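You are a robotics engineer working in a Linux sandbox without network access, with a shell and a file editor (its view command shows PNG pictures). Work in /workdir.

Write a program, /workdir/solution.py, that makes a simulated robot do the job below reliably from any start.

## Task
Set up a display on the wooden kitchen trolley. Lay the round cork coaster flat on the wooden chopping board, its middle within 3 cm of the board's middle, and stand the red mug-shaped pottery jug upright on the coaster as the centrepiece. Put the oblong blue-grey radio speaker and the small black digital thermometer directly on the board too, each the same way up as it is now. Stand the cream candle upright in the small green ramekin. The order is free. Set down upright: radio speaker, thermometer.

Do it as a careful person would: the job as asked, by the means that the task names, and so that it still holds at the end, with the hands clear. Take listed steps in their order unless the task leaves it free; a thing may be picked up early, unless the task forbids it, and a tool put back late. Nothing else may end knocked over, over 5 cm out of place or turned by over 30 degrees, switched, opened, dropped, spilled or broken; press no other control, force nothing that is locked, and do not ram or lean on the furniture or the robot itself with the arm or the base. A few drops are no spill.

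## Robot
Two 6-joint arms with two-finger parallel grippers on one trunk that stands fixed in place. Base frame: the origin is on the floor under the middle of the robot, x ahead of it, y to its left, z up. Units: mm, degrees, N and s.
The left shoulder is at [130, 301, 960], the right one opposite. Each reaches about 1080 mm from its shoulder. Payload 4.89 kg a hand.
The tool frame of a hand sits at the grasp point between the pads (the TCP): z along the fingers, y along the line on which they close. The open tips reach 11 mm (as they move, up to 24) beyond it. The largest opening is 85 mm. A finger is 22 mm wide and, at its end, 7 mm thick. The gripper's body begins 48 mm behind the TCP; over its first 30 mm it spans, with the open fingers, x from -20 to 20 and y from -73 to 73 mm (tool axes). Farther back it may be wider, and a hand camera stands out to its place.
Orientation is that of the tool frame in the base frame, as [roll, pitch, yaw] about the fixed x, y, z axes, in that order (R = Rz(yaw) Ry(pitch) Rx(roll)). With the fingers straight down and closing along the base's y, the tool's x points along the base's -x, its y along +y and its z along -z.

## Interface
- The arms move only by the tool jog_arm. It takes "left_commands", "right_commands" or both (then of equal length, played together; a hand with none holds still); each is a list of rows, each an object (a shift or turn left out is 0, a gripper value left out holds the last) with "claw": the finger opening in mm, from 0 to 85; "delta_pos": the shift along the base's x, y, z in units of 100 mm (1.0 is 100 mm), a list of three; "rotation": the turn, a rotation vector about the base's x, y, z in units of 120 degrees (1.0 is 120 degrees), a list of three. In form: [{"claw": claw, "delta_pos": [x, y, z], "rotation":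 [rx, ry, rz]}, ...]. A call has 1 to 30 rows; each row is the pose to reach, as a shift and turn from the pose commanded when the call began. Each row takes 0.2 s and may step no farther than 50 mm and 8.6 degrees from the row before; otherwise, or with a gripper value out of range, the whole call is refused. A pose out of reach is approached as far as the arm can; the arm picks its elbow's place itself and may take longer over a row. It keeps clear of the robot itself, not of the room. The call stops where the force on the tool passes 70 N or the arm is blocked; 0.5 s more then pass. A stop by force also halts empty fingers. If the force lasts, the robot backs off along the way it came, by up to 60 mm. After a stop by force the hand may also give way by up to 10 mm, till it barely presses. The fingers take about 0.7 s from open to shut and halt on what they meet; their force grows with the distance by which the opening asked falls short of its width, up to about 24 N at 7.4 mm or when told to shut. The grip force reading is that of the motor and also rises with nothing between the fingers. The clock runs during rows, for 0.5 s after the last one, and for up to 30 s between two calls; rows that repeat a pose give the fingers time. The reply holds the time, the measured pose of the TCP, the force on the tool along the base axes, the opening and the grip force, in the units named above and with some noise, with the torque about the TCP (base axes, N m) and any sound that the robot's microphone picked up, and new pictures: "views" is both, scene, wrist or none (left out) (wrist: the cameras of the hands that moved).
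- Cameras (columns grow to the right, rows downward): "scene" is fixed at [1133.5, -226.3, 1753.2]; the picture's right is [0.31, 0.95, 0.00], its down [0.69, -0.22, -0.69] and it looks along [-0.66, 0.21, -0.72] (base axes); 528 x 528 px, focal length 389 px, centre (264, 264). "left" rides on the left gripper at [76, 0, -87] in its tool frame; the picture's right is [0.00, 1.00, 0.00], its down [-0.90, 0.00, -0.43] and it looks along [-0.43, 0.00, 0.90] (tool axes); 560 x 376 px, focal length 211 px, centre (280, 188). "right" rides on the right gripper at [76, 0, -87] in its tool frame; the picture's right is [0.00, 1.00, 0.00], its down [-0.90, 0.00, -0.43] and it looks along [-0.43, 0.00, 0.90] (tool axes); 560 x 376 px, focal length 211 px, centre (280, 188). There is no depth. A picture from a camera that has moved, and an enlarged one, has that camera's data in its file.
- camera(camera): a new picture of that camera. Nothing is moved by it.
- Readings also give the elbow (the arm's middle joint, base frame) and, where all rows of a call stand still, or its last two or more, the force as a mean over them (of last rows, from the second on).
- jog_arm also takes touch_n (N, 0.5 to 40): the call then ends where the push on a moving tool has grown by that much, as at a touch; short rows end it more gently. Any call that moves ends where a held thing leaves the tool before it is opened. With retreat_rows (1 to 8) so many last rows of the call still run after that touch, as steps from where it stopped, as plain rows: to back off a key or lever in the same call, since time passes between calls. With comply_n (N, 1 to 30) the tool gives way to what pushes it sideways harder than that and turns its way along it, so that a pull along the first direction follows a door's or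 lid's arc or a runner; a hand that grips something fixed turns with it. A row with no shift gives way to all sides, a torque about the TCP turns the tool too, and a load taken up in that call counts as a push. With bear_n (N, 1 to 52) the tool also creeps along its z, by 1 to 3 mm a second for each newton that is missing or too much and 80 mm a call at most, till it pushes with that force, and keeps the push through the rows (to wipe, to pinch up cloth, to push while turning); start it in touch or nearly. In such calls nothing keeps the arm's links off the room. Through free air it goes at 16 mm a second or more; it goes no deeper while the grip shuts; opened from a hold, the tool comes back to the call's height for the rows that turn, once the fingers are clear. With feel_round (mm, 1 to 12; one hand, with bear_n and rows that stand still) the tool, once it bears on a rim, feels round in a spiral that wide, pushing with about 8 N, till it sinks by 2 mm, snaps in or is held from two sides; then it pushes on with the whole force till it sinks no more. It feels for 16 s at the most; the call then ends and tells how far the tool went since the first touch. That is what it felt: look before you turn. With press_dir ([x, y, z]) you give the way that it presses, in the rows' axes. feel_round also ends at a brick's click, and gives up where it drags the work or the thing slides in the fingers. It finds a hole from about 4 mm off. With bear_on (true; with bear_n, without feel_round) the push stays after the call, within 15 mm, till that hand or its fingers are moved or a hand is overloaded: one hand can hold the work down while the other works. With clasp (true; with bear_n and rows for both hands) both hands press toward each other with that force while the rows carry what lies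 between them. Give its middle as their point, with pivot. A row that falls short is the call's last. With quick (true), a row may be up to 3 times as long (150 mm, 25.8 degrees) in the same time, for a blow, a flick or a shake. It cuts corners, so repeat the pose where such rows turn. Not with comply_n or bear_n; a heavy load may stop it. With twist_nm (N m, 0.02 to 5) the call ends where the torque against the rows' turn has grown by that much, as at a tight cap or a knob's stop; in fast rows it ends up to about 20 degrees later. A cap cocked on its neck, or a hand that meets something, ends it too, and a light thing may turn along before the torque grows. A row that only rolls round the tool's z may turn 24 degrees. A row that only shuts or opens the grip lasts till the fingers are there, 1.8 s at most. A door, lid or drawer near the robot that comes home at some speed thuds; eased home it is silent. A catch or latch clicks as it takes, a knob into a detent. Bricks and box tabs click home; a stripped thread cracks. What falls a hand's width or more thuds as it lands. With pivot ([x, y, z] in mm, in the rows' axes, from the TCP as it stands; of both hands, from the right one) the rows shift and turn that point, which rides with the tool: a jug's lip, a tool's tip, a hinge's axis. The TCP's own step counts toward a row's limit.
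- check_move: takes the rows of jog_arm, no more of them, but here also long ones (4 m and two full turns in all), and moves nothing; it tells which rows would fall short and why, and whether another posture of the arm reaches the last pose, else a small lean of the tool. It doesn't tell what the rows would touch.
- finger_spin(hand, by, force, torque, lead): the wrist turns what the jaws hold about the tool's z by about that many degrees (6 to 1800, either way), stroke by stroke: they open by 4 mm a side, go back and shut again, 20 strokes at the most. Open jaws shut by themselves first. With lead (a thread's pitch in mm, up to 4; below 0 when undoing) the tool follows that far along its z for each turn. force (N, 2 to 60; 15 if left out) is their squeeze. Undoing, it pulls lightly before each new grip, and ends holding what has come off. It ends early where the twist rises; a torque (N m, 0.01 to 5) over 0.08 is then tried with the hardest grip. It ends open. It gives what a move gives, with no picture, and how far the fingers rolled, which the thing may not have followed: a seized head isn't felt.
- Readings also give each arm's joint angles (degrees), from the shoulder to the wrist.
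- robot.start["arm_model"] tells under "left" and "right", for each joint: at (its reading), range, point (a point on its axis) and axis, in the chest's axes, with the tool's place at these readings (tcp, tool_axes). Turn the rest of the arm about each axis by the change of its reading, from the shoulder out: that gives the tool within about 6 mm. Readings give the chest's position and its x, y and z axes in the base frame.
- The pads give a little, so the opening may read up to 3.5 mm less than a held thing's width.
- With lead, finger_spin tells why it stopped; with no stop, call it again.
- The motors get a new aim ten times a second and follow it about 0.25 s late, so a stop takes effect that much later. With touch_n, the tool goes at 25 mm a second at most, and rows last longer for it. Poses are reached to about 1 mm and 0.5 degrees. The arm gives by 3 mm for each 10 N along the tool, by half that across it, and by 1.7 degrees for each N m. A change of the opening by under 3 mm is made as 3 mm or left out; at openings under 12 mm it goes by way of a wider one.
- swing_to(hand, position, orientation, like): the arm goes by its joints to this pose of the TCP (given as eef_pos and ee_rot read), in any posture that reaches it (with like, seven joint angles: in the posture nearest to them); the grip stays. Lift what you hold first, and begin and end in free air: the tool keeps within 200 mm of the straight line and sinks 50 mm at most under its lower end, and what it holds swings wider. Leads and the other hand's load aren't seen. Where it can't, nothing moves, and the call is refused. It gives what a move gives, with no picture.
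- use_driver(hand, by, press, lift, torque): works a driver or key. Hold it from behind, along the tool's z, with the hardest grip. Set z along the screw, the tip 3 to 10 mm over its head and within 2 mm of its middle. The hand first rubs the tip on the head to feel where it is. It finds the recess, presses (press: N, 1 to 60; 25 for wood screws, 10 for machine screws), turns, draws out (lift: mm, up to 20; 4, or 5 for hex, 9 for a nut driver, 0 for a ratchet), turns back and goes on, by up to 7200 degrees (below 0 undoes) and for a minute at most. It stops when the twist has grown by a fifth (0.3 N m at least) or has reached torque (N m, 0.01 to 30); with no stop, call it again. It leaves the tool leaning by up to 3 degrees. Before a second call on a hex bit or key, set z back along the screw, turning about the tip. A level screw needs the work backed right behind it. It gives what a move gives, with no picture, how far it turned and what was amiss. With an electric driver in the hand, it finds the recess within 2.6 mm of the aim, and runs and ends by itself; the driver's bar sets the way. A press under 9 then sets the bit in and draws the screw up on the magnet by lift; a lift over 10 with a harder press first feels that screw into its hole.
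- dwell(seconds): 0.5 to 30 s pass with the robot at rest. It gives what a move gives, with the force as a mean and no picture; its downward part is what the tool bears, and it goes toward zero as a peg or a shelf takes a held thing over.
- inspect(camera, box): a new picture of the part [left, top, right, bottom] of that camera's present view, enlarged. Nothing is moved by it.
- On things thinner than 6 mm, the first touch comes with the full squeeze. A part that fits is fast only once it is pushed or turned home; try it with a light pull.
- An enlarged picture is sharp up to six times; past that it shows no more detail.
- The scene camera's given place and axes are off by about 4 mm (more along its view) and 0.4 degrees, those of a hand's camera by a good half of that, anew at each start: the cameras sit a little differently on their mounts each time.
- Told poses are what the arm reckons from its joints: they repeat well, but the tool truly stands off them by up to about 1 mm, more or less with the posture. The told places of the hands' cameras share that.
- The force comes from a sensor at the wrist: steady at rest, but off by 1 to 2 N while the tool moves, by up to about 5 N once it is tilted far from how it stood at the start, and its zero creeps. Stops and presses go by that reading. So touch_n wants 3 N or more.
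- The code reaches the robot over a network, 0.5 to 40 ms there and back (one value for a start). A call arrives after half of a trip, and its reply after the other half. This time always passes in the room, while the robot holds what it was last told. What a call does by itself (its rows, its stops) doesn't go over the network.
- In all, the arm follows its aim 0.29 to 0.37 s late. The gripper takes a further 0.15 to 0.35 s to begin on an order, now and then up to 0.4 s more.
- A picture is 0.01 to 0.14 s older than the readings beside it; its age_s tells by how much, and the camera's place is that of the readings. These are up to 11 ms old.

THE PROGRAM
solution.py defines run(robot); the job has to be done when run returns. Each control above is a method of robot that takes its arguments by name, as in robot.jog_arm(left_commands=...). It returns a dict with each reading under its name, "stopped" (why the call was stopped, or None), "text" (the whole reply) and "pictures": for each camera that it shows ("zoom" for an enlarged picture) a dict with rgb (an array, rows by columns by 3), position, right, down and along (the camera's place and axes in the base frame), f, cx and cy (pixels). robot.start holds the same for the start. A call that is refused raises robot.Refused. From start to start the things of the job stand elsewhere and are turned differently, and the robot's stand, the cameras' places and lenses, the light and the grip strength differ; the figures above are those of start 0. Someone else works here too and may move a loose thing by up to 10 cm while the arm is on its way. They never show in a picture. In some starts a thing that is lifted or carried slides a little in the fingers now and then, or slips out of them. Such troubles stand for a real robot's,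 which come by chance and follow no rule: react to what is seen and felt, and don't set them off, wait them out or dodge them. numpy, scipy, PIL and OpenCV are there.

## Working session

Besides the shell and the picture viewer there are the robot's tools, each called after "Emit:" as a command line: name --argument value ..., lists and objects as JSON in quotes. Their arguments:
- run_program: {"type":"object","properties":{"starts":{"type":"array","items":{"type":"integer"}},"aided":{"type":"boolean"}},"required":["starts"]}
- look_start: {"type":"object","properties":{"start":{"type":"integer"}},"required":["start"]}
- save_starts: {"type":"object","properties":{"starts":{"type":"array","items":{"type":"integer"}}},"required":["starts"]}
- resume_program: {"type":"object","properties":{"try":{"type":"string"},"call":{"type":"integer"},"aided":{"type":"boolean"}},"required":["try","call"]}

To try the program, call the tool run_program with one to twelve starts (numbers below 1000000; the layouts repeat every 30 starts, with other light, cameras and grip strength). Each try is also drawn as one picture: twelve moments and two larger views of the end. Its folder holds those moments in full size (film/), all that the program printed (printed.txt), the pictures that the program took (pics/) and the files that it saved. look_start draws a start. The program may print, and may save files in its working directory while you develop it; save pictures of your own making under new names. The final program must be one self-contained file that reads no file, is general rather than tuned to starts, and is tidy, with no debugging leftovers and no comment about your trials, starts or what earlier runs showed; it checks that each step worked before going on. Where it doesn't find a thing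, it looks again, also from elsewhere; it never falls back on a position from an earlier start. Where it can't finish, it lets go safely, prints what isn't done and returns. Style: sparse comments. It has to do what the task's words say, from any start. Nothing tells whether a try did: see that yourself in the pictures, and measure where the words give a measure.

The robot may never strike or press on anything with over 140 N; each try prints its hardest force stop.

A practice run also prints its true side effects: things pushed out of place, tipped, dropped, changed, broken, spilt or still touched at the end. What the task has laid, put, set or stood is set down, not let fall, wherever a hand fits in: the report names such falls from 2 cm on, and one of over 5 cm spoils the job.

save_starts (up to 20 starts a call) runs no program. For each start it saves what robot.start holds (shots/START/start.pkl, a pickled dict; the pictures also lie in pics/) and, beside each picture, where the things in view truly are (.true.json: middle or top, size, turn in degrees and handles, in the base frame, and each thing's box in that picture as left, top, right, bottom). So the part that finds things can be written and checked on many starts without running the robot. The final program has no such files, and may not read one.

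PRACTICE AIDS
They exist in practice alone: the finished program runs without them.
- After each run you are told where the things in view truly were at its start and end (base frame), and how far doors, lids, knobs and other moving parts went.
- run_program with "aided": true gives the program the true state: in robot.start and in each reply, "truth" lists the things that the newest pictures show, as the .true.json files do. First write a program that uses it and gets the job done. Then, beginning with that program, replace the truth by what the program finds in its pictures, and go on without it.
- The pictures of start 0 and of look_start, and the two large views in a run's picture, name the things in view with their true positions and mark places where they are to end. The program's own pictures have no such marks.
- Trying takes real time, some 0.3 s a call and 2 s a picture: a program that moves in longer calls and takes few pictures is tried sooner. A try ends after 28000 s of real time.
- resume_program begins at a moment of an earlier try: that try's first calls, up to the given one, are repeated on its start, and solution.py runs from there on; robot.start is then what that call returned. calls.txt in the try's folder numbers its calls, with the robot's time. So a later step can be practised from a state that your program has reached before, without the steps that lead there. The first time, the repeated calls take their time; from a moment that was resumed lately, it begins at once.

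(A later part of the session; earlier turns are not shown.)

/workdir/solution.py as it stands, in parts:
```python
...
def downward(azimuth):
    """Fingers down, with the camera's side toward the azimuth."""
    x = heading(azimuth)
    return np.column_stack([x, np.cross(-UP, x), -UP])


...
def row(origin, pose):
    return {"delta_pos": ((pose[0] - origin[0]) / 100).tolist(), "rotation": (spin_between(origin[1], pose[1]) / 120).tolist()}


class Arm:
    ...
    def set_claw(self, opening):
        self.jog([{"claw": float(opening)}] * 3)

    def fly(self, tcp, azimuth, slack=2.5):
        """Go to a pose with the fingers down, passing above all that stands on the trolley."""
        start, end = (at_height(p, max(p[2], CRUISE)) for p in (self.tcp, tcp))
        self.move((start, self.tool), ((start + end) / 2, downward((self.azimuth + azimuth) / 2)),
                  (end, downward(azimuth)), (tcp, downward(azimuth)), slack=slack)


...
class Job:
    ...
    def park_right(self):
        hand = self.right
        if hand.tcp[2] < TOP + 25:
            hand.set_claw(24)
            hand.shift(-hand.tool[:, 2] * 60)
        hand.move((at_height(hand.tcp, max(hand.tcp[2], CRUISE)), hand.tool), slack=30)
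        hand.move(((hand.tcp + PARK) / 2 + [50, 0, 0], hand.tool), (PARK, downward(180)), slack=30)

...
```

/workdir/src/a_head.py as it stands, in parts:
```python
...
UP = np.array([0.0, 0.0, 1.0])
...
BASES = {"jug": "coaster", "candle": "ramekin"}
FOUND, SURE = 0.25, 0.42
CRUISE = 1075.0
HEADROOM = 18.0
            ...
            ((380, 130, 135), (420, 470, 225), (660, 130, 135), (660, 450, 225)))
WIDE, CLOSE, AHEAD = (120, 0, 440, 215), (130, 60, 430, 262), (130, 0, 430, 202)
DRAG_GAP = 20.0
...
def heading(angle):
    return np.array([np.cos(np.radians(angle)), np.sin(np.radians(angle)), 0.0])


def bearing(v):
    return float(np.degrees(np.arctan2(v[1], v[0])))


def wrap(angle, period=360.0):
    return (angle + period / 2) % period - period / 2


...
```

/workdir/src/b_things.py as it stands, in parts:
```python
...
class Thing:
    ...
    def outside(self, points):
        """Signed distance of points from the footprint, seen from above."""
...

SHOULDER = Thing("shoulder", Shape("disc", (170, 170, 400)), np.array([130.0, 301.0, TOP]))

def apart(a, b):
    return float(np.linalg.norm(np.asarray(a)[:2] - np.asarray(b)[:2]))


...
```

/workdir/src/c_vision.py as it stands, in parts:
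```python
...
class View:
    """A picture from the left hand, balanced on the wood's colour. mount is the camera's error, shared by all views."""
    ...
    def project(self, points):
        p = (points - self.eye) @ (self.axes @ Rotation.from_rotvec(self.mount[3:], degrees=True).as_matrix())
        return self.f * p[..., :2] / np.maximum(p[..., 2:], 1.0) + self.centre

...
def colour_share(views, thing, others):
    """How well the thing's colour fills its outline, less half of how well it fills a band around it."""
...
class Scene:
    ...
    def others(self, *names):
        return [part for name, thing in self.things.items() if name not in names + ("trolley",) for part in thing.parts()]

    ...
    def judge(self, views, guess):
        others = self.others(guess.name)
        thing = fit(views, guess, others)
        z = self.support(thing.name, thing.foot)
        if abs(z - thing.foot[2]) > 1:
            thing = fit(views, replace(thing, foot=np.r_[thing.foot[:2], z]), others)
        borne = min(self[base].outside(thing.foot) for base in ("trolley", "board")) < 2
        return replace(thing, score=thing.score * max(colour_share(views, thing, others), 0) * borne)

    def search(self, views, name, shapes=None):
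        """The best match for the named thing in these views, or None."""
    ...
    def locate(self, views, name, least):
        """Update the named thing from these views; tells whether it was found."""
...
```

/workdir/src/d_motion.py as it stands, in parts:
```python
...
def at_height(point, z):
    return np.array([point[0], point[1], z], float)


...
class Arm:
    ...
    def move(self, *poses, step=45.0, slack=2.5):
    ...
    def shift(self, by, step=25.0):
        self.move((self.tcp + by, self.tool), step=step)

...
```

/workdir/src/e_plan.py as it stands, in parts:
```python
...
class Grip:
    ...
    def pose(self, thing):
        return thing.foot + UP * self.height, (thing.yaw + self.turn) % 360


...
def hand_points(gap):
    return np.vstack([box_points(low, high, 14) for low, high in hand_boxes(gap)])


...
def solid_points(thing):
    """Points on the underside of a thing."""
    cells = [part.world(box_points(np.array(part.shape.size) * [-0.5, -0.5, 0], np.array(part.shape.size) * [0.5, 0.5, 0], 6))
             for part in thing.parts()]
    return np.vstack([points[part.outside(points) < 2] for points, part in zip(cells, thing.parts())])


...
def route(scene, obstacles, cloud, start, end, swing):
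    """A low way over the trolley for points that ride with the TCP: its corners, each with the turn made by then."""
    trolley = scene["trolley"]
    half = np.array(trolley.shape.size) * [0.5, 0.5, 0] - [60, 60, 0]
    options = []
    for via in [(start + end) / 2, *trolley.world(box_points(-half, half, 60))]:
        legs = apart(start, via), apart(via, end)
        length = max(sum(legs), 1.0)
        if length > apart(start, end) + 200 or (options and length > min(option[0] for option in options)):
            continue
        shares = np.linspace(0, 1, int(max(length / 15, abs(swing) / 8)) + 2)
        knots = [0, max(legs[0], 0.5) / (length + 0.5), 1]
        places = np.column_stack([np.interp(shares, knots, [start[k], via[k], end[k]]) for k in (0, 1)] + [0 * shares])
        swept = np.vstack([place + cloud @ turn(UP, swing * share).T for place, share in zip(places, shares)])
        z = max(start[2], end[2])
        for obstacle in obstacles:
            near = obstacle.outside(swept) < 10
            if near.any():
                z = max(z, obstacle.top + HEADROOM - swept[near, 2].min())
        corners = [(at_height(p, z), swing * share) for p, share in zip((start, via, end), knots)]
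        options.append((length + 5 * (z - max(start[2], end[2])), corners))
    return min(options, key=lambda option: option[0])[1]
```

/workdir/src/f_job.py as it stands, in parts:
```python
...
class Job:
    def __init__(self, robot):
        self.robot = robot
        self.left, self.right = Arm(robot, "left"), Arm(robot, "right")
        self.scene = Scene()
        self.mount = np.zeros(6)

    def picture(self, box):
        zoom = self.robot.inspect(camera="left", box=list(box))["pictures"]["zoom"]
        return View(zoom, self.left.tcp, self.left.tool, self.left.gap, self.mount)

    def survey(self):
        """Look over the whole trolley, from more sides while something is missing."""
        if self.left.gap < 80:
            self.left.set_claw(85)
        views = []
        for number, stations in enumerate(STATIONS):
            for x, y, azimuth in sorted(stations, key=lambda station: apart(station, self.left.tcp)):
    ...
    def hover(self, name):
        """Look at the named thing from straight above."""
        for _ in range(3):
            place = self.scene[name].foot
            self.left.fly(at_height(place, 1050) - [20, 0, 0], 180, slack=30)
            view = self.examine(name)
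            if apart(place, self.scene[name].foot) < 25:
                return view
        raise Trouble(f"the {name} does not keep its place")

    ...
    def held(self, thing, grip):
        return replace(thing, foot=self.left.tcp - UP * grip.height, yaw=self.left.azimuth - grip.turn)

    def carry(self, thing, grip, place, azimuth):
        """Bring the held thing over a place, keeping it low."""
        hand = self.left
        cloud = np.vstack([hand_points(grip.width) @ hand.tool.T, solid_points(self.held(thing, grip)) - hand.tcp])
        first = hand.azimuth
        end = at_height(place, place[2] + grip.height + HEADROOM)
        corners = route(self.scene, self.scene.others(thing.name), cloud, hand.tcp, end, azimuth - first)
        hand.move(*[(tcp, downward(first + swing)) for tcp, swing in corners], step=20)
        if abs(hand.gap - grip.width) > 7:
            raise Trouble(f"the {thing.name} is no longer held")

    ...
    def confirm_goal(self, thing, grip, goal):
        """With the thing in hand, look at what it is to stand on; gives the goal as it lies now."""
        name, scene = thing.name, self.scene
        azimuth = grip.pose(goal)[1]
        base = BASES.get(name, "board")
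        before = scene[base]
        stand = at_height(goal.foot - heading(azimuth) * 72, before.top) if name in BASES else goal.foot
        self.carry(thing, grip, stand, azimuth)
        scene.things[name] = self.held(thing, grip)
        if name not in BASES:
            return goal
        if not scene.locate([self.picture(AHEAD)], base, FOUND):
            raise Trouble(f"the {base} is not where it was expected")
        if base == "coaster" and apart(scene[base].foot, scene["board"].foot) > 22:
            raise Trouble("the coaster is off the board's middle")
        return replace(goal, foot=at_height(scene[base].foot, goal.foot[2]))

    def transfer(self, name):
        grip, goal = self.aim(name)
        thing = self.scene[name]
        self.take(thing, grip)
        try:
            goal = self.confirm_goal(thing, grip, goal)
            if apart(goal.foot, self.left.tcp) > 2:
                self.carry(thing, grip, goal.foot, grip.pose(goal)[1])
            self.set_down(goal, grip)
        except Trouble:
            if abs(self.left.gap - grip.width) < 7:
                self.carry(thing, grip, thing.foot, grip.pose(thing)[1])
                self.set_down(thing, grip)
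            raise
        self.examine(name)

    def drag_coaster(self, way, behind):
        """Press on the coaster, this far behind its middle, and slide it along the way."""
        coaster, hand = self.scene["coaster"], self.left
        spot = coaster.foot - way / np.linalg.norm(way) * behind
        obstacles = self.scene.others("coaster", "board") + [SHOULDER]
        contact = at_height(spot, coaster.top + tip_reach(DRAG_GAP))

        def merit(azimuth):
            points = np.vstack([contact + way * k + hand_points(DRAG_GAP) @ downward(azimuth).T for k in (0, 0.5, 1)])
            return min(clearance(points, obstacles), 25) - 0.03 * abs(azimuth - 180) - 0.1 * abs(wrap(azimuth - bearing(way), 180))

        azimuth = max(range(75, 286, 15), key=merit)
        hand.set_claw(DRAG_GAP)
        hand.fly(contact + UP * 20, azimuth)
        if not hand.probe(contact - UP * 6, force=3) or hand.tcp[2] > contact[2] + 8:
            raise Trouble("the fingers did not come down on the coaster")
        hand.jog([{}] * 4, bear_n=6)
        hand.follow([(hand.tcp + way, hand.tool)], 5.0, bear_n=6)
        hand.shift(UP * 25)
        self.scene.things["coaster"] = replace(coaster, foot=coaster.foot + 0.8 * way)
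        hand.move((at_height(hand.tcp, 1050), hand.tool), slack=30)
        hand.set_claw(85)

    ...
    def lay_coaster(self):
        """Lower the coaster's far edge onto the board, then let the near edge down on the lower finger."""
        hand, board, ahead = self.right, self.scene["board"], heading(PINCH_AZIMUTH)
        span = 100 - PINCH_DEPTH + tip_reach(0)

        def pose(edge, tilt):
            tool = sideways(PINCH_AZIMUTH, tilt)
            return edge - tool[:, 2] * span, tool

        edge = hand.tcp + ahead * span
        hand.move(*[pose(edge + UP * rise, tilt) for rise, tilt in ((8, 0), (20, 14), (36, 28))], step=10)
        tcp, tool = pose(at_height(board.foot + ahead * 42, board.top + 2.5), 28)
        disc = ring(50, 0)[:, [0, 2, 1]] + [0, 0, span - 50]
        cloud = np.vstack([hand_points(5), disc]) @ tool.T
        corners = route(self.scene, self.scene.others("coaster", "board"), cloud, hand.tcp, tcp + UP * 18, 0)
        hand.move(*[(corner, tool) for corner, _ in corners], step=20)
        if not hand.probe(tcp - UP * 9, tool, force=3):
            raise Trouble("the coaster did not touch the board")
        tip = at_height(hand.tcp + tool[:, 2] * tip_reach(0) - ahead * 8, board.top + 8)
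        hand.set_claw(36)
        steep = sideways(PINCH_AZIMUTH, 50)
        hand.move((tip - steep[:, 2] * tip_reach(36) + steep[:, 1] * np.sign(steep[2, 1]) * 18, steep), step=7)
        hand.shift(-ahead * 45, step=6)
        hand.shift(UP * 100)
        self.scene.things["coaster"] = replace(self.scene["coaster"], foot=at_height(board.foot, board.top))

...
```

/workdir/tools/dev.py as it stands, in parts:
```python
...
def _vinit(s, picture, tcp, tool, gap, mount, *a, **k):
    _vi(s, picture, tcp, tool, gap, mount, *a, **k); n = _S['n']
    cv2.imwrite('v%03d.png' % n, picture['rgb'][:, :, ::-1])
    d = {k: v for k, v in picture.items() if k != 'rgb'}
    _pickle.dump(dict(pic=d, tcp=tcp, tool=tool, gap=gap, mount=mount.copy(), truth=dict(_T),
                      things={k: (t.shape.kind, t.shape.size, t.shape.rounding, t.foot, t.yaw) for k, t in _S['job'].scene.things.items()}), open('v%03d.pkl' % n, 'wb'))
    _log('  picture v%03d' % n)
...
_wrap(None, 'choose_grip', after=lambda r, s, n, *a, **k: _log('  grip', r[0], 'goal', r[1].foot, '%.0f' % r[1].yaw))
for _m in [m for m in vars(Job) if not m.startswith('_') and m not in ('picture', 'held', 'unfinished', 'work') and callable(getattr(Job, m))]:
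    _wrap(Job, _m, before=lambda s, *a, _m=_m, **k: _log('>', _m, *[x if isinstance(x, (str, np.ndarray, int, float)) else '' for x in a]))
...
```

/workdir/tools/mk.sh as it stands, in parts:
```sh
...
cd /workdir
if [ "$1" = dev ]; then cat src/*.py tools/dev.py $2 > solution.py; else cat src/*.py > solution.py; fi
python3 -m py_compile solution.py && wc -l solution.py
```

View /workdir/out/a.png

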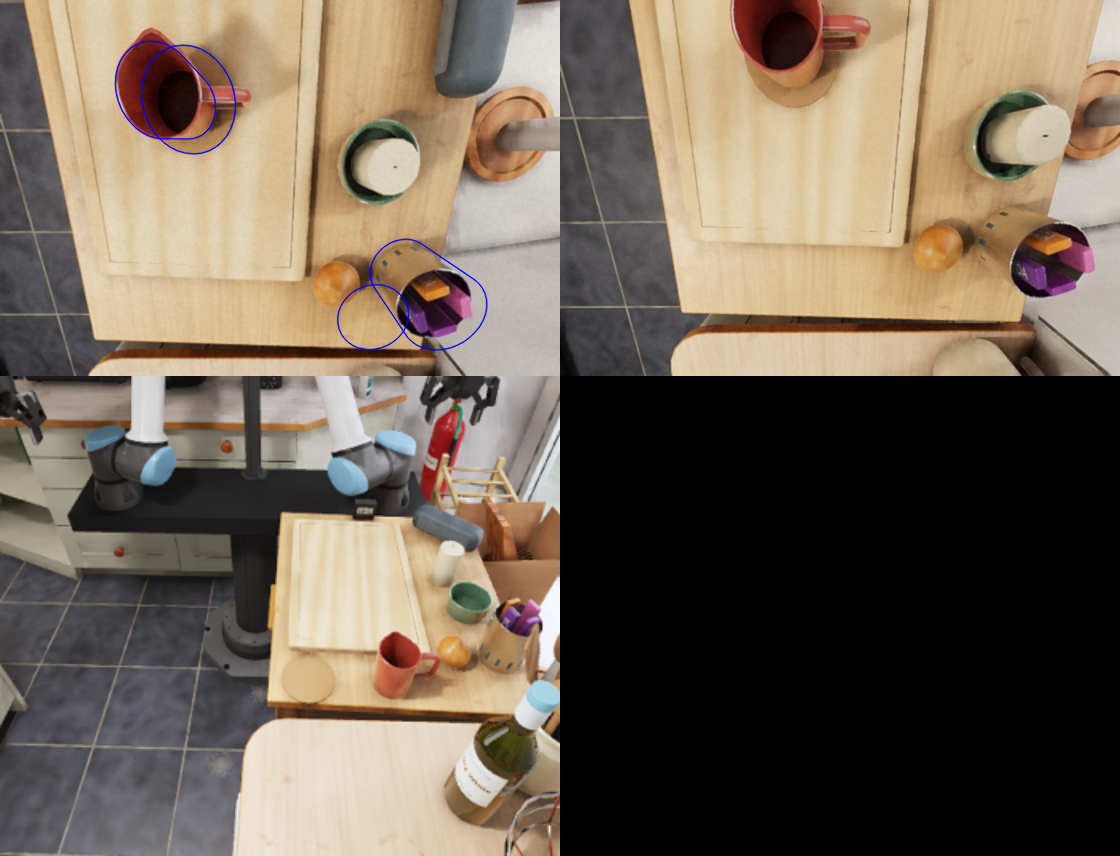

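```bash
cd /workdir; cat > tools/x1.py <<'E'

def run(robot):
    job = Job(robot); job.park_right(); L = job.left
    L.fly(np.array([400., 305, 1150]), 180); L.set_claw(60)
    first = True
    for x in (265, 285, 310, 340):
        for y in (130, 220, 310, 400, 520):
            s = ''
            for az in range(30, 331, 30):
                o = (L.tcp, L.tool)
                ps = [(np.array([400., 305, 1100]), downward((180 + az) / 2)), (np.array([x, y, 1075.]), downward(az)), (np.array([x, y, 940.]), downward(az))]
                r = robot.check_move(left_commands=[row(o, p) for p in ps])
                if first: print({k: v for k, v in r.items()}); first = False
                ok = 'every row is in reach' in r['text']
                s += '.' if ok else 'X'
                if not ok and az in (90, 180) and y == 310: print(x, y, az, r['text'][:300])
            print(x, y, s)
E
cat src/*.py tools/x1.py > solution.py
```

```text
(no output)
```

Emit:
run_program --starts '[2]' --aided true

```text
start 2: the program ran to its end; ended at 9 s after 224 calls; force stops 0; side effects: none; picture: runs/010_start2/film.png
truly, at the start (base frame, mm): cork coaster middle [765.0, 150.0, 902.0], turned 0.0 degrees; chopping board middle [509.0, 256.0, 909.0], turned -2.0 degrees; pottery jug middle [770.0, 321.0, 950.0], turned 90.0 degrees; radio speaker middle [349.0, 508.0, 931.0], turned 50.0 degrees; room thermometer middle [277.0, 313.0, 927.0], turned 89.0 degrees; candle middle [502.0, 463.0, 950.0], turned -97.0 degrees; ramekin middle [590.0, 490.0, 922.0], turned 0.0 degrees; cocoa sachet middle [685.0, 511.0, 971.0], turned -69.0 degrees; cocoa sachet middle [698.0, 540.0, 974.0], turned -159.0 degrees
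truly, at the end (base frame, mm): cork coaster middle [765.0, 150.0, 902.0], turned 0.0 degrees; chopping board middle [509.0, 256.0, 909.0], turned -2.0 degrees; pottery jug middle [770.0, 321.0, 950.0], turned 90.0 degrees; radio speaker middle [349.0, 508.0, 931.0], turned 50.0 degrees; room thermometer middle [277.0, 313.0, 927.0], turned 89.0 degrees; candle middle [502.0, 463.0, 950.0], turned -97.0 degrees; ramekin middle [590.0, 490.0, 922.0], turned 0.0 degrees; kitchen trolley drawer middle [540.0, 259.0, 804.0], slid to 0.0 (shut 0.0, open 280.0); cocoa sachet middle [685.0, 511.0, 971.0], turned -69.0 degrees; onion middle [713.0, 427.0, 932.0], turned 0.0 degrees; cocoa sachet middle [714.0, 498.0, 974.0], turned 21.0 degrees; cocoa sachet middle [698.0, 540.0, 974.0], turned -159.0 degrees; sachet tin middle [706.0, 519.0, 957.0], turned -2.0 degrees; cocoa sachet middle [727.0, 527.0, 971.0], turned 111.0 degrees
truly, parts that move: kitchen trolley drawer slides from 0 (shut) to 280 (open) mm: 0 at the start, 0 to 0 on the way, 0 at the end
': '', 'truth': [{'name': 'cork coaster', 'centre': [765.0, 150.0, 902.0], 'size': [100.0, 100.0, 5.0], 'yaw': 0.0, 'tilt': 0, 'foot_top_z': [900.0, 905.0]}, {'name': 'chopping board', 'centre': [509.0, 256.0, 909.0], 'size': [400.0, 274.0, 18.0], 'yaw': -2.0, 'tilt': 0, 'foot_top_z': [900.0, 918.0]}, {'name': 'pottery jug', 'centre': [770.0, 321.0, 950.0], 'size': [114.0, 72.0, 100.0], 'yaw': 90.0, 'tilt': 0, 'foot_top_z': [900.0, 1000.0], 'handles': [[770.0, 370.0, 958.0]]}, {'name': 'radio speaker', 'centre': [349.0, 508.0, 931.0], 'size': [170.0, 56.0, 62.0], 'yaw': 50.0, 'tilt': 0, 'foot_top_z': [900.0, 962.0]}, {'name': 'room thermometer', 'centre': [277.0, 313.0, 927.0], 'size': [56.0, 22.0, 55.0], 'yaw': 89.0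, 'tilt': 0, 'foot_top_z': [900.0, 955.0]}, {'name': 'candle', 'centre': [502.0, 463.0, 950.0], 'size': [50.0, 50.0, 100.0], 'yaw': -97.0, 'tilt': 0, 'foot_top_z': [900.0, 1000.0]}, {'name': 'ramekin', 'centre': [590.0, 490.0, 922.0], 'size': [86.0, 82.0, 44.0], 'yaw': 0.0, 'tilt': 0, 'foot_top_z': [900.0, 944.0]}, {'name': 'kitchen trolley drawer', 'centre': [540.0, 259.0, 804.0], 'handles': [[533.0, 82.0, 834.0]], 'moves': 'slides', 'axis': [-0.03, -1.0, 0.0], 'now': 0.0, 'shut_open': [0.0, 280.0]}, {'name': 'cocoa sachet', 'centre': [685.0, 511.0, 971.0], 'size': [24.0, 10.0, 135.0], 'yaw': -69.0, 'tilt': 0, 'foot_top_z': [904.0, 1039.0]}, {'name': 'onion', 'centre': [713.0, 427.0, 932.0], 'size': [62.0, 62.0, 64.0], 'yaw': 0.0, 'tilt': 0, 'foot_top_z': [900.0, 964.0]}, {'name': 'cocoa sachet', 'centre': [714.0, 498.0, 974.0], 'size': [24.0, 10.0, 141.0], 'yaw': 21.0, 'tilt': 0, 'foot_top_z': [904.0, 1045.0]}, {'name': 'cocoa sachet', 'centre': [698.0, 540.0, 974.0], 'size': [24.0, 10.0, 141.0], 'yaw': -159.0, 'tilt': 0, 'foot_top_z': [904.0, 1045.0]}, {'name': 'sachet tin', 'centre': [706.0, 519.0, 957.0], 'size': [80.0, 80.0, 115.0], 'yaw': -2.0, 'tilt': 0, 'foot_top_z': [900.0, 1015.0]}, {'name': 'cocoa sachet', 'centre': [727.0, 527.0, 971.0], 'size': [24.0, 10.0, 135.0], 'yaw': 111.0, 'tilt': 0, 'foot_top_z': [904.0, 1039.0]}], 'pictures': {}}
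265 130 ..........X
265 220 ...........
265 310 ...........
265 400 X..........
265 520 XX.........
285 130 ..........X
285 220 ...........
285 310 ...........
285 400 X..........
285 520 XX.........
310 130 ..........X
310 220 ...........
310 310 ...........
310 400 X..........
310 520 X..........
340 130 ...........
340 220 ...........
340 310 ...........
340 400 ...........
340 520 X..........
```

```bash
cd /workdir; python3 - <<'E'
def sub(p,a,b):
    s=open(p).read(); assert s.count(a)==1,(p,a,s.count(a)); open(p,'w').write(s.replace(a,b))
sub('src/b_things.py','(170, 170, 400)','(130, 130, 135)')
sub('src/c_vision.py','''        return replace(thing, score=thing.score * max(colour_share(views, thing, others), 0) * borne)''',
'''        covered = any(BASES.get(other.name) == thing.name and apart(other.foot, thing.foot) < 28 for other in others)
        return replace(thing, score=thing.score * max(colour_share(views, thing, others), 0.7 * covered) * borne)''')
sub('src/e_plan.py','''"""A low way over the trolley for points that ride with the TCP: its corners, each with the turn made by then."""''',
'''"""A low way over the trolley for points that ride with the TCP: its cost, and its corners with the turn made by then."""''')
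sub('src/e_plan.py','''        options.append((length + 5 * (z - max(start[2], end[2])), corners))
    return min(options, key=lambda option: option[0])[1]''','''        options.append((length + 5 * (z - max(start[2], end[2])), corners))
    return min(options, key=lambda option: option[0])''')
sub('src/f_job.py','''        hand = self.left
        cloud = np.vstack([hand_points(grip.width) @ hand.tool.T, solid_points(self.held(thing, grip)) - hand.tcp])
        first = hand.azimuth
        end = at_height(place, place[2] + grip.height + HEADROOM)
        corners = route(self.scene, self.scene.others(thing.name), cloud, hand.tcp, end, azimuth - first)
        hand.move''','''        hand, first = self.left, self.left.azimuth
        cloud = np.vstack([hand_points(grip.width) @ hand.tool.T, solid_points(self.held(thing, grip)) - hand.tcp])
        ends = [place + UP * (grip.height + HEADROOM) for place in places]
        routes = [route(self.scene, self.scene.others(thing.name), cloud, hand.tcp, end, azimuth - first) for end in ends]
        corners = min(routes, key=lambda option: option[0])[1]
        hand.move''')
sub('src/f_job.py','''    def carry(self, thing, grip, place, azimuth):
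        """Bring the held thing over a place, keeping it low."""''','''    def carry(self, thing, grip, places, azimuth):
        """Bring the held thing over the handiest of these places, keeping it low."""''')
sub('src/f_job.py','''        before = scene[base]
        stand = at_height(goal.foot - heading(azimuth) * 72, before.top) if name in BASES else goal.foot
        self.carry(thing, grip, stand, azimuth)
''','''        stands = [goal.foot - heading(azimuth + side) * 85 for side in (-65, -35, 0, 35, 65)] if name in BASES else [goal.foot]
        self.carry(thing, grip, [p for p in stands if scene["trolley"].outside(p) < -30] or stands, azimuth)
''')
sub('src/f_job.py','''scene.locate([self.picture(AHEAD)], base, FOUND)''','''scene.locate([self.picture(self.frame(goal.foot))], base, FOUND)''')
sub('src/f_job.py','''self.carry(thing, grip, goal.foot, grip.pose(goal)[1])''','''self.carry(thing, grip, [goal.foot], grip.pose(goal)[1])''')
sub('src/f_job.py','''self.carry(thing, grip, thing.foot, grip.pose(thing)[1])''','''self.carry(thing, grip, [thing.foot], grip.pose(thing)[1])''')
sub('src/f_job.py','''        corners = route(self.scene, self.scene.others("coaster", "board"), cloud, hand.tcp, tcp + UP * 18, 0)''',
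'''        corners = route(self.scene, self.scene.others("coaster", "board"), cloud, hand.tcp, tcp + UP * 18, 0)[1]''')
sub('src/f_job.py','''        self.mount = np.zeros(6)

''','''        self.mount = np.zeros(6)
        self.first_view = View(robot.start["pictures"]["left"], self.left.tcp, self.left.tool, self.left.gap, self.mount)
        self.first_pose = self.left.tcp, self.left.tool

    def frame(self, point):
        """A box in the left camera's picture around a point."""
        tcp, tool = self.first_pose
        u, v = self.first_view.project(tcp + tool @ self.left.tool.T @ (point - self.left.tcp))
        left, top = int(np.clip(u - 160, 0, 240)), int(np.clip(v - 107, 0, 161))
        return left, top, left + 320, top + 215

''')
sub('src/f_job.py','''at_height(place, 1050) - [20, 0, 0]''','''at_height(place, CRUISE) - [30, 0, 0]''')
sub('src/f_job.py',''' - 0.03 * abs(azimuth - 180) - 0.1 * abs(wrap(azimuth - bearing(way), 180))''',''' - 0.03 * abs(azimuth - 180)''')
sub('src/f_job.py','''        hand.shift(UP * 25)
        self.scene.things["coaster"] = replace(coaster, foot=coaster.foot + 0.8 * way)
        hand.move((at_height(hand.tcp, 1050), hand.tool), slack=30)
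''','''        hand.move((hand.tcp + UP * 100, hand.tool), step=25, slack=10)
        self.scene.things["coaster"] = replace(coaster, foot=coaster.foot + 0.8 * way)
''')
sub('src/a_head.py','''WIDE, CLOSE, AHEAD = (120, 0, 440, 215), (130, 60, 430, 262), (130, 0, 430, 202)''','''WIDE, CLOSE = (120, 0, 440, 215), (130, 60, 430, 262)''')
sub('tools/dev.py',"""    cv2.imwrite('v%03d.png' % n,""","""    if 'job' not in _S: return
    cv2.imwrite('v%03d.png' % n,""")
sub('tools/dev.py',"""('picture', 'held',""","""('picture', 'frame', 'held',""")
E
tools/mk.sh dev
cat > tools/sum.py <<'E'
"""summary of dev logs: troubles, surprises, end state"""
import sys,glob,re,numpy as np
for d in sorted(sum([glob.glob('runs/%s*'%a) for a in sys.argv[1:]],[]),key=lambda d:(d[:8],int(d.split('start')[1]))):
    L=open(d+'/log.txt').read().split('\n'); T={}; out=[]; step=''; low={}
    for i,l in enumerate(L):
        if '> transfer' in l or '> place_coaster' in l: step=l.split()[-1].replace('place_','')
        m=re.search(r'TRUE (\w+) \[(.*?)\] yaw (\S+) tilt (\S+)',l)
        if m:
            k=m[1]; c=np.array(eval('['+m[2]+']')); tilt=float(m[4])
            if k in T and (k!=step and np.linalg.norm(c-T[k][0])>2.5 or (tilt>2 and k!='coaster')): out.append(l[:130]+'  (in '+step+', from %s)'%T[k][0])
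            T[k]=(c,float(m[3]),tilt)
        m=re.search(r'LOC(\d) True (\w+) .*score (\S+) err \[(.*?)\]',l)
        if m:
            e=np.linalg.norm([float(x) for x in m[4].split()]); low[m[2]]=min(low.get(m[2],1),float(m[3]))
            if e>7: out.append(l[:130])
        if 'TROUBLE' in l or 'False' in l or 'Error' in l or ('STOP' in l and 'as much' not in l): out.append(re.sub(r' T \[.*?\]','',l)[:230])
    print('==',d,L[-2][:40],'low',' '.join('%s%.2f'%(k[:2],v) for k,v in low.items() if v<0.55))
    for l in out[:14]: print('   ',l)
E
```

```text
1094 solution.py
```

Emit:
run_program --starts '[1,2,3,4,5,6,7,8,9,10,11,12]' --aided true

```text
start 1: the program ran to its end; ended at 279 s after 131 calls; force stops 0; side effects: none; picture: runs/011_start1/film.png
truly, at the start (base frame, mm): cork coaster middle [765.0, 150.0, 902.0], turned 0.0 degrees; chopping board middle [496.0, 202.0, 909.0], turned -174.0 degrees; pottery jug middle [770.0, 321.0, 950.0], turned 90.0 degrees; radio speaker middle [420.0, 545.0, 931.0], turned 0.0 degrees; room thermometer middle [329.0, 404.0, 927.0], turned 153.0 degrees; candle middle [417.0, 450.0, 950.0], turned -33.0 degrees; ramekin middle [583.0, 437.0, 922.0], turned -31.0 degrees; cocoa sachet middle [685.0, 511.0, 971.0], turned -69.0 degrees; cocoa sachet middle [698.0, 540.0, 974.0], turned -159.0 degrees; cocoa sachet middle [714.0, 498.0, 974.0], turned 21.0 degrees; sachet tin middle [706.0, 519.0, 957.0], turned -2.0 degrees; cocoa sachet middle [727.0, 527.0, 971.0], turned 111.0 degrees; onion middle [713.0, 427.0, 932.0], turned 0.0 degrees
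truly, at the end (base frame, mm): cork coaster middle [498.0, 206.0, 920.0], turned 0.0 degrees; chopping board middle [496.0, 202.0, 909.0], turned -174.0 degrees; pottery jug middle [495.0, 227.0, 973.0], turned 91.0 degrees; radio speaker middle [361.0, 185.0, 949.0], turned -84.0 degrees; room thermometer middle [642.0, 215.0, 945.0], turned 96.0 degrees; candle middle [584.0, 434.0, 955.0], turned -33.0 degrees; ramekin middle [583.0, 437.0, 922.0], turned -31.0 degrees
truly, parts that move: kitchen trolley drawer slides from 0 (shut) to 280 (open) mm: 0 at the start, 0 to 0 on the way, 0 at the end
The display is set up.

start 2: the program ran to its end; ended at 282 s after 143 calls; force stops 0; side effects: none; picture: runs/011_start2/film.png
truly, at the start (base frame, mm): cork coaster middle [765.0, 150.0, 902.0], turned 0.0 degrees; chopping board middle [509.0, 256.0, 909.0], turned -2.0 degrees; pottery jug middle [770.0, 321.0, 950.0], turned 90.0 degrees; radio speaker middle [349.0, 508.0, 931.0], turned 50.0 degrees; room thermometer middle [277.0, 313.0, 927.0], turned 89.0 degrees; candle middle [502.0, 463.0, 950.0], turned -97.0 degrees; ramekin middle [590.0, 490.0, 922.0], turned 0.0 degrees; cocoa sachet middle [685.0, 511.0, 971.0], turned -69.0 degrees; cocoa sachet middle [698.0, 540.0, 974.0], turned -159.0 degrees
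truly, at the end (base frame, mm): cork coaster middle [509.0, 257.0, 920.0], turned 1.0 degrees; chopping board middle [509.0, 256.0, 909.0], turned -2.0 degrees; pottery jug middle [513.0, 271.0, 973.0], turned 66.0 degrees; radio speaker middle [367.0, 258.0, 949.0], turned 88.0 degrees; room thermometer middle [277.0, 313.0, 927.0], turned 89.0 degrees; candle middle [592.0, 487.0, 955.0], turned -82.0 degrees; ramekin middle [590.0, 490.0, 922.0], turned 0.0 degrees
truly, parts that move: kitchen trolley drawer slides from 0 (shut) to 280 (open) mm: 0 at the start, 0 to 0 on the way, 0 at the end
Looking again: the fingers did not close on the jug.
Looking again: no room to take and place the thermometer.
Looking again: no room to take and place the thermometer.
Looking again: no room to take and place the thermometer.
Looking again: no room to take and place the thermometer.
Looking again: no room to take and place the thermometer.
Not done: thermometer

start 3: the program ran to its end; ended at 267 s after 129 calls; force stops 0; side effects: none; picture: runs/011_start3/film.png
truly, at the start (base frame, mm): cork coaster middle [815.0, 100.0, 902.0], turned 0.0 degrees; chopping board middle [559.0, 206.0, 909.0], turned -2.0 degrees; pottery jug middle [820.0, 271.0, 950.0], turned 90.0 degrees; radio speaker middle [470.0, 495.0, 931.0], turned 0.0 degrees; room thermometer middle [459.0, 413.0, 927.0], turned 103.0 degrees; candle middle [520.0, 400.0, 950.0], turned 0.0 degrees; ramekin middle [630.0, 464.0, 922.0], turned 71.0 degrees; cocoa sachet middle [748.0, 490.0, 974.0], turned -159.0 degrees; cocoa sachet middle [735.0, 461.0, 971.0], turned -69.0 degrees; cocoa sachet middle [764.0, 448.0, 974.0], turned 21.0 degrees; cocoa sachet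 middle [777.0, 477.0, 971.0], turned 111.0 degrees; sachet tin middle [756.0, 469.0, 957.0], turned -2.0 degrees; onion middle [763.0, 377.0, 932.0], turned 0.0 degrees; wooden spoon middle [914.0, 450.0, 1043.0], turned -180.0 degrees
truly, at the end (base frame, mm): cork coaster middle [559.0, 206.0, 920.0], turned 0.0 degrees; chopping board middle [559.0, 206.0, 909.0], turned -2.0 degrees; pottery jug middle [548.0, 225.0, 973.0], turned 120.0 degrees; radio speaker middle [426.0, 208.0, 949.0], turned 88.0 degrees; room thermometer middle [705.0, 200.0, 945.0], turned 88.0 degrees; candle middle [631.0, 463.0, 955.0], turned 0.0 degrees; ramekin middle [630.0, 464.0, 922.0], turned 71.0 degrees
truly, parts that move: kitchen trolley drawer slides from 0 (shut) to 280 (open) mm: 0 at the start, 0 to 0 on the way, 0 at the end
The display is set up.

start 4: the program ran to its end; ended at 289 s after 138 calls; force stops 0; side effects: none; picture: runs/011_start4/film.png
truly, at the start (base frame, mm): cork coaster middle [815.0, 150.0, 902.0], turned 0.0 degrees; chopping board middle [523.0, 237.0, 909.0], turned 179.0 degrees; pottery jug middle [811.0, 291.0, 950.0], turned 69.0 degrees; radio speaker middle [470.0, 545.0, 931.0], turned 0.0 degrees; room thermometer middle [433.0, 483.0, 927.0], turned -179.0 degrees; candle middle [505.0, 426.0, 950.0], turned -9.0 degrees; ramekin middle [655.0, 464.0, 922.0], turned 176.0 degrees; cocoa sachet middle [735.0, 511.0, 971.0], turned -69.0 degrees; cocoa sachet middle [748.0, 540.0, 974.0], turned -159.0 degrees; cocoa sachet middle [764.0, 498.0, 974.0], turned 21.0 degrees; sachet tin middle [756.0, 519.0, 957.0], turned -2.0 degrees; cocoa sachet middle [777.0, 527.0, 971.0], turned 111.0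 degrees; onion middle [763.0, 427.0, 932.0], turned 0.0 degrees
truly, at the end (base frame, mm): cork coaster middle [524.0, 237.0, 920.0], turned 1.0 degrees; chopping board middle [523.0, 237.0, 909.0], turned 179.0 degrees; pottery jug middle [529.0, 258.0, 973.0], turned 69.0 degrees; radio speaker middle [657.0, 237.0, 949.0], turned 90.0 degrees; room thermometer middle [387.0, 239.0, 945.0], turned -91.0 degrees; candle middle [656.0, 464.0, 955.0], turned -9.0 degrees; ramekin middle [655.0, 464.0, 922.0], turned 176.0 degrees
truly, parts that move: kitchen trolley drawer slides from 0 (shut) to 280 (open) mm: 0 at the start, 0 to 0 on the way, 0 at the end
Looking again: no room to take and place the speaker.
Looking again: no room to take and place the speaker.
The display is set up.

start 5: the program ran to its end; ended at 277 s after 130 calls; force stops 0; side effects: none; picture: runs/011_start5/film.png
truly, at the start (base frame, mm): cork coaster middle [815.0, 100.0, 902.0], turned 0.0 degrees; chopping board middle [559.0, 206.0, 909.0], turned -2.0 degrees; pottery jug middle [820.0, 271.0, 950.0], turned 90.0 degrees; radio speaker middle [470.0, 495.0, 931.0], turned 0.0 degrees; room thermometer middle [406.0, 425.0, 927.0], turned 139.0 degrees; candle middle [551.0, 406.0, 950.0], turned -155.0 degrees; ramekin middle [640.0, 440.0, 922.0], turned 0.0 degrees; cocoa sachet middle [735.0, 461.0, 971.0], turned -69.0 degrees; cocoa sachet middle [748.0, 490.0, 974.0], turned -159.0 degrees; cocoa sachet middle [764.0, 448.0, 974.0], turned 21.0 degrees
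truly, at the end (base frame, mm): cork coaster middle [560.0, 206.0, 920.0], turned 1.0 degrees; chopping board middle [559.0, 206.0, 909.0], turned -2.0 degrees; pottery jug middle [560.0, 228.0, 973.0], turned 90.0 degrees; radio speaker middle [426.0, 208.0, 949.0], turned 88.0 degrees; room thermometer middle [705.0, 199.0, 945.0], turned 88.0 degrees; candle middle [639.0, 437.0, 955.0], turned -155.0 degrees; ramekin middle [640.0, 440.0, 922.0], turned 0.0 degrees
truly, parts that move: kitchen trolley drawer slides from 0 (shut) to 280 (open) mm: 0 at the start, 0 to 0 on the way, 0 at the end
The display is set up.

start 6: the program ran to its end; ended at 279 s after 130 calls; force stops 0; side effects: none; picture: runs/011_start6/film.png
truly, at the start (base frame, mm): cork coaster middle [815.0, 100.0, 902.0], turned 0.0 degrees; chopping board middle [559.0, 206.0, 909.0], turned -2.0 degrees; pottery jug middle [816.0, 248.0, 950.0], turned 93.0 degrees; radio speaker middle [470.0, 495.0, 931.0], turned 0.0 degrees; room thermometer middle [407.0, 392.0, 927.0], turned -105.0 degrees; candle middle [471.0, 394.0, 950.0], turned -91.0 degrees; ramekin middle [622.0, 436.0, 922.0], turned 85.0 degrees; cocoa sachet middle [735.0, 461.0, 971.0], turned -69.0 degrees; cocoa sachet middle [748.0, 490.0, 974.0], turned -159.0 degrees; cocoa sachet middle [764.0, 448.0, 974.0], turned 21.0 degrees; sachet tin middle [756.0, 469.0, 957.0], turned -2.0 degrees; cocoa sachet middle [777.0, 477.0, 971.0], turned 111.0 degrees; onion middle [763.0, 377.0, 932.0], turned 0.0 degrees
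truly, at the end (base frame, mm): cork coaster middle [559.0, 207.0, 920.0], turned 1.0 degrees; chopping board middle [559.0, 206.0, 909.0], turned -2.0 degrees; pottery jug middle [559.0, 230.0, 973.0], turned 93.0 degrees; radio speaker middle [425.0, 212.0, 949.0], turned 88.0 degrees; room thermometer middle [695.0, 201.0, 945.0], turned -92.0 degrees; candle middle [623.0, 437.0, 955.0], turned -91.0 degrees; ramekin middle [622.0, 436.0, 922.0], turned 85.0 degrees
truly, parts that move: kitchen trolley drawer slides from 0 (shut) to 280 (open) mm: 0 at the start, 0 to 0 on the way, 0 at the end
The display is set up.

start 7: the program ran to its end; ended at 274 s after 131 calls; force stops 0; side effects: none; picture: runs/011_start7/film.png
truly, at the start (base frame, mm): cork coaster middle [815.0, 100.0, 902.0], turned 0.0 degrees; chopping board middle [546.0, 178.0, 909.0], turned 180.0 degrees; pottery jug middle [820.0, 271.0, 950.0], turned 90.0 degrees; radio speaker middle [470.0, 495.0, 931.0], turned 0.0 degrees; room thermometer middle [409.0, 412.0, 927.0], turned -54.0 degrees; candle middle [541.0, 362.0, 950.0], turned -105.0 degrees; ramekin middle [626.0, 478.0, 922.0], turned 119.0 degrees; cocoa sachet middle [735.0, 461.0, 971.0], turned -69.0 degrees; cocoa sachet middle [748.0, 490.0, 974.0], turned -159.0 degrees; cocoa sachet middle [764.0, 448.0, 974.0], turned 21.0 degrees; cocoa sachet middle [777.0, 477.0, 971.0], turned 111.0 degrees; sachet tin middle [756.0, 469.0, 957.0], turned -2.0 degrees; onion middle [763.0, 377.0, 932.0], turned 0.0 degrees; wooden spoon middle [914.0, 450.0, 1043.0], turned -180.0 degrees; nylon spoon middle [935.0, 485.0, 1039.0], turned 120.0 degrees; wooden turner middle [935.0, 415.0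, 1042.0], turned -126.0 degrees
truly, at the end (base frame, mm): cork coaster middle [523.0, 180.0, 920.0], turned 1.0 degrees; chopping board middle [546.0, 178.0, 909.0], turned 179.0 degrees; pottery jug middle [523.0, 203.0, 973.0], turned 90.0 degrees; radio speaker middle [388.0, 181.0, 949.0], turned 90.0 degrees; room thermometer middle [667.0, 179.0, 945.0], turned -91.0 degrees; candle middle [627.0, 478.0, 955.0], turned -105.0 degrees; ramekin middle [626.0, 478.0, 922.0], turned 119.0 degrees
truly, parts that move: kitchen trolley drawer slides from 0 (shut) to 280 (open) mm: 0 at the start, 0 to 0 on the way, 0 at the end
The display is set up.

start 8: the program ran to its end; ended at 318 s after 151 calls; force stops 1, the hardest at 72 N; side effects: dresser jug tipped; picture: runs/011_start8/film.png
truly, at the start (base frame, mm): cork coaster middle [815.0, 100.0, 902.0], turned 0.0 degrees; chopping board middle [559.0, 206.0, 909.0], turned -2.0 degrees; pottery jug middle [820.0, 271.0, 950.0], turned 90.0 degrees; radio speaker middle [470.0, 495.0, 931.0], turned 0.0 degrees; room thermometer middle [384.0, 404.0, 927.0], turned 138.0 degrees; candle middle [508.0, 417.0, 950.0], turned -54.0 degrees; ramekin middle [655.0, 450.0, 922.0], turned -179.0 degrees; cocoa sachet middle [735.0, 461.0, 971.0], turned -69.0 degrees; cocoa sachet middle [748.0, 490.0, 974.0], turned -159.0 degrees; cocoa sachet middle [764.0, 448.0, 974.0], turned 21.0 degrees
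truly, at the end (base frame, mm): cork coaster middle [540.0, 229.0, 920.0], turned -10.0 degrees; chopping board middle [561.0, 206.0, 909.0], turned -2.0 degrees; pottery jug middle [562.0, 231.0, 947.0], turned 62.0 degrees; radio speaker middle [697.0, 199.0, 949.0], turned 88.0 degrees; room thermometer middle [418.0, 280.0, 945.0], turned 88.0 degrees; candle middle [658.0, 449.0, 955.0], turned -71.0 degrees; ramekin middle [656.0, 450.0, 922.0], turned -179.0 degrees
truly, parts that move: kitchen trolley drawer slides from 0 (shut) to 280 (open) mm: 0 at the start, 0 to 0 on the way, 0 at the end
Looking again: the right arm was stopped: stopped in row 19 (right hand): the held thing left the tool; the commanded pose is now the measured one.
Looking again: the jug is not where it was expected.
Looking again: the coaster is not where it was expected.
Looking again: the coaster is not where it was expected.
Looking again: the coaster is not where it was expected.
Looking again: the left arm was stopped: stopped in row 12 (left hand): the force on the tool passed its limit at 72 N (the readings are from after the stop); the commanded pose is now the measured one.
Not done: coaster, jug

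start 9: the program ran to its end; ended at 271 s after 131 calls; force stops 0; side effects: none; picture: runs/011_start9/film.png
truly, at the start (base frame, mm): cork coaster middle [792.0, 106.0, 902.0], turned -104.0 degrees; chopping board middle [492.0, 156.0, 909.0], turned 175.0 degrees; pottery jug middle [820.0, 271.0, 950.0], turned 90.0 degrees; radio speaker middle [470.0, 495.0, 931.0], turned 0.0 degrees; room thermometer middle [341.0, 438.0, 927.0], turned -101.0 degrees; candle middle [463.0, 404.0, 950.0], turned 104.0 degrees; ramekin middle [618.0, 424.0, 922.0], turned 171.0 degrees; cocoa sachet middle [735.0, 461.0, 971.0], turned -69.0 degrees; cocoa sachet middle [748.0, 490.0, 974.0], turned -159.0 degrees; cocoa sachet middle [764.0, 448.0, 974.0], turned 21.0 degrees; sachet tin middle [756.0, 469.0, 957.0], turned -2.0 degrees; cocoa sachet middle [777.0, 477.0, 971.0], turned 111.0 degrees; onion middle [763.0, 377.0, 932.0], turned 0.0 degrees; kitchen trolley drawer middle [590.0, 209.0, 804.0], slid to 0.0 (shut 0.0, open 280.0)
truly, at the end (base frame, mm): cork coaster middle [493.0, 157.0, 920.0], turned -103.0 degrees; chopping board middle [492.0, 156.0, 909.0], turned 175.0 degrees; pottery jug middle [483.0, 176.0, 973.0], turned 121.0 degrees; radio speaker middle [357.0, 170.0, 949.0], turned 85.0 degrees; room thermometer middle [637.0, 144.0, 945.0], turned -95.0 degrees; candle middle [617.0, 421.0, 955.0], turned 104.0 degrees; ramekin middle [618.0, 424.0, 922.0], turned 171.0 degrees
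truly, parts that move: kitchen trolley drawer slides from 0 (shut) to 280 (open) mm: 0 at the start, 0 to 0 on the way, 0 at the end
The display is set up.

start 10: the program ran to its end; ended at 277 s after 130 calls; force stops 0; side effects: none; picture: runs/011_start10/film.png
truly, at the start (base frame, mm): cork coaster middle [815.0, 100.0, 902.0], turned 0.0 degrees; chopping board middle [559.0, 206.0, 909.0], turned -2.0 degrees; pottery jug middle [820.0, 271.0, 950.0], turned 90.0 degrees; radio speaker middle [470.0, 495.0, 931.0], turned 0.0 degrees; room thermometer middle [338.0, 459.0, 927.0], turned -119.0 degrees; candle middle [456.0, 401.0, 950.0], turned 32.0 degrees; ramekin middle [651.0, 413.0, 922.0], turned 89.0 degrees; kitchen trolley drawer middle [590.0, 209.0, 804.0], slid to 0.0 (shut 0.0, open 280.0)
truly, at the end (base frame, mm): cork coaster middle [561.0, 212.0, 920.0], turned 3.0 degrees; chopping board middle [559.0, 206.0, 909.0], turned -2.0 degrees; pottery jug middle [560.0, 234.0, 973.0], turned 90.0 degrees; radio speaker middle [423.0, 214.0, 949.0], turned 88.0 degrees; room thermometer middle [706.0, 202.0, 945.0], turned -92.0 degrees; candle middle [653.0, 414.0, 955.0], turned 29.0 degrees; ramekin middle [651.0, 413.0, 922.0], turned 89.0 degrees
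truly, parts that move: kitchen trolley drawer slides from 0 (shut) to 280 (open) mm: 0 at the start, 0 to 0 on the way, 0 at the end
The display is set up.

start 11: the program ran to its end; ended at 276 s after 130 calls; force stops 0; side effects: none; picture: runs/011_start11/film.png
truly, at the start (base frame, mm): cork coaster middle [815.0, 100.0, 902.0], turned 0.0 degrees; chopping board middle [559.0, 206.0, 909.0], turned -2.0 degrees; pottery jug middle [820.0, 271.0, 950.0], turned 90.0 degrees; radio speaker middle [470.0, 495.0, 931.0], turned 0.0 degrees; room thermometer middle [546.0, 418.0, 927.0], turned 117.0 degrees; candle middle [473.0, 418.0, 950.0], turned 146.0 degrees; ramekin middle [647.0, 463.0, 922.0], turned -81.0 degrees; cocoa sachet middle [735.0, 461.0, 971.0], turned -69.0 degrees; cocoa sachet middle [748.0, 490.0, 974.0], turned -159.0 degrees; cocoa sachet middle [764.0, 448.0, 974.0], turned 21.0 degrees; sachet tin middle [756.0, 469.0, 957.0], turned -2.0 degrees; cocoa sachet middle [777.0, 477.0, 971.0], turned 111.0 degrees
truly, at the end (base frame, mm): cork coaster middle [560.0, 206.0, 920.0], turned 1.0 degrees; chopping board middle [559.0, 206.0, 909.0], turned -2.0 degrees; pottery jug middle [560.0, 229.0, 973.0], turned 90.0 degrees; radio speaker middle [426.0, 208.0, 949.0], turned 88.0 degrees; room thermometer middle [705.0, 201.0, 945.0], turned 88.0 degrees; candle middle [649.0, 462.0, 955.0], turned 131.0 degrees; ramekin middle [647.0, 463.0, 922.0], turned -81.0 degrees
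truly, parts that move: kitchen trolley drawer slides from 0 (shut) to 280 (open) mm: 0 at the start, 0 to 0 on the way, 0 at the end
The display is set up.

start 12: the program ran to its end; ended at 273 s after 130 calls; force stops 0; side effects: none; picture: runs/011_start12/film.png
truly, at the start (base frame, mm): cork coaster middle [815.0, 100.0, 902.0], turned 0.0 degrees; chopping board middle [559.0, 206.0, 909.0], turned -2.0 degrees; pottery jug middle [820.0, 271.0, 950.0], turned 90.0 degrees; radio speaker middle [455.0, 494.0, 931.0], turned -174.0 degrees; room thermometer middle [416.0, 396.0, 927.0], turned 83.0 degrees; candle middle [543.0, 406.0, 950.0], turned -3.0 degrees; ramekin middle [640.0, 440.0, 922.0], turned 0.0 degrees; cocoa sachet middle [748.0, 490.0, 974.0], turned -159.0 degrees; cocoa sachet middle [735.0, 461.0, 971.0], turned -69.0 degrees; cocoa sachet middle [764.0, 448.0, 974.0], turned 21.0 degrees; cocoa sachet middle [777.0, 477.0, 971.0], turned 111.0 degrees; sachet tin middle [756.0, 469.0, 957.0], turned -2.0 degrees
truly, at the end (base frame, mm): cork coaster middle [559.0, 207.0, 920.0], turned 1.0 degrees; chopping board middle [559.0, 206.0, 909.0], turned -2.0 degrees; pottery jug middle [559.0, 229.0, 973.0], turned 90.0 degrees; radio speaker middle [424.0, 213.0, 949.0], turned -92.0 degrees; room thermometer middle [693.0, 201.0, 945.0], turned 88.0 degrees; candle middle [641.0, 441.0, 955.0], turned -3.0 degrees; ramekin middle [640.0, 440.0, 922.0], turned 0.0 degrees
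truly, parts that move: kitchen trolley drawer slides from 0 (shut) to 280 (open) mm: 0 at the start, 0 to 0 on the way, 0 at the end
The display is set up.
```

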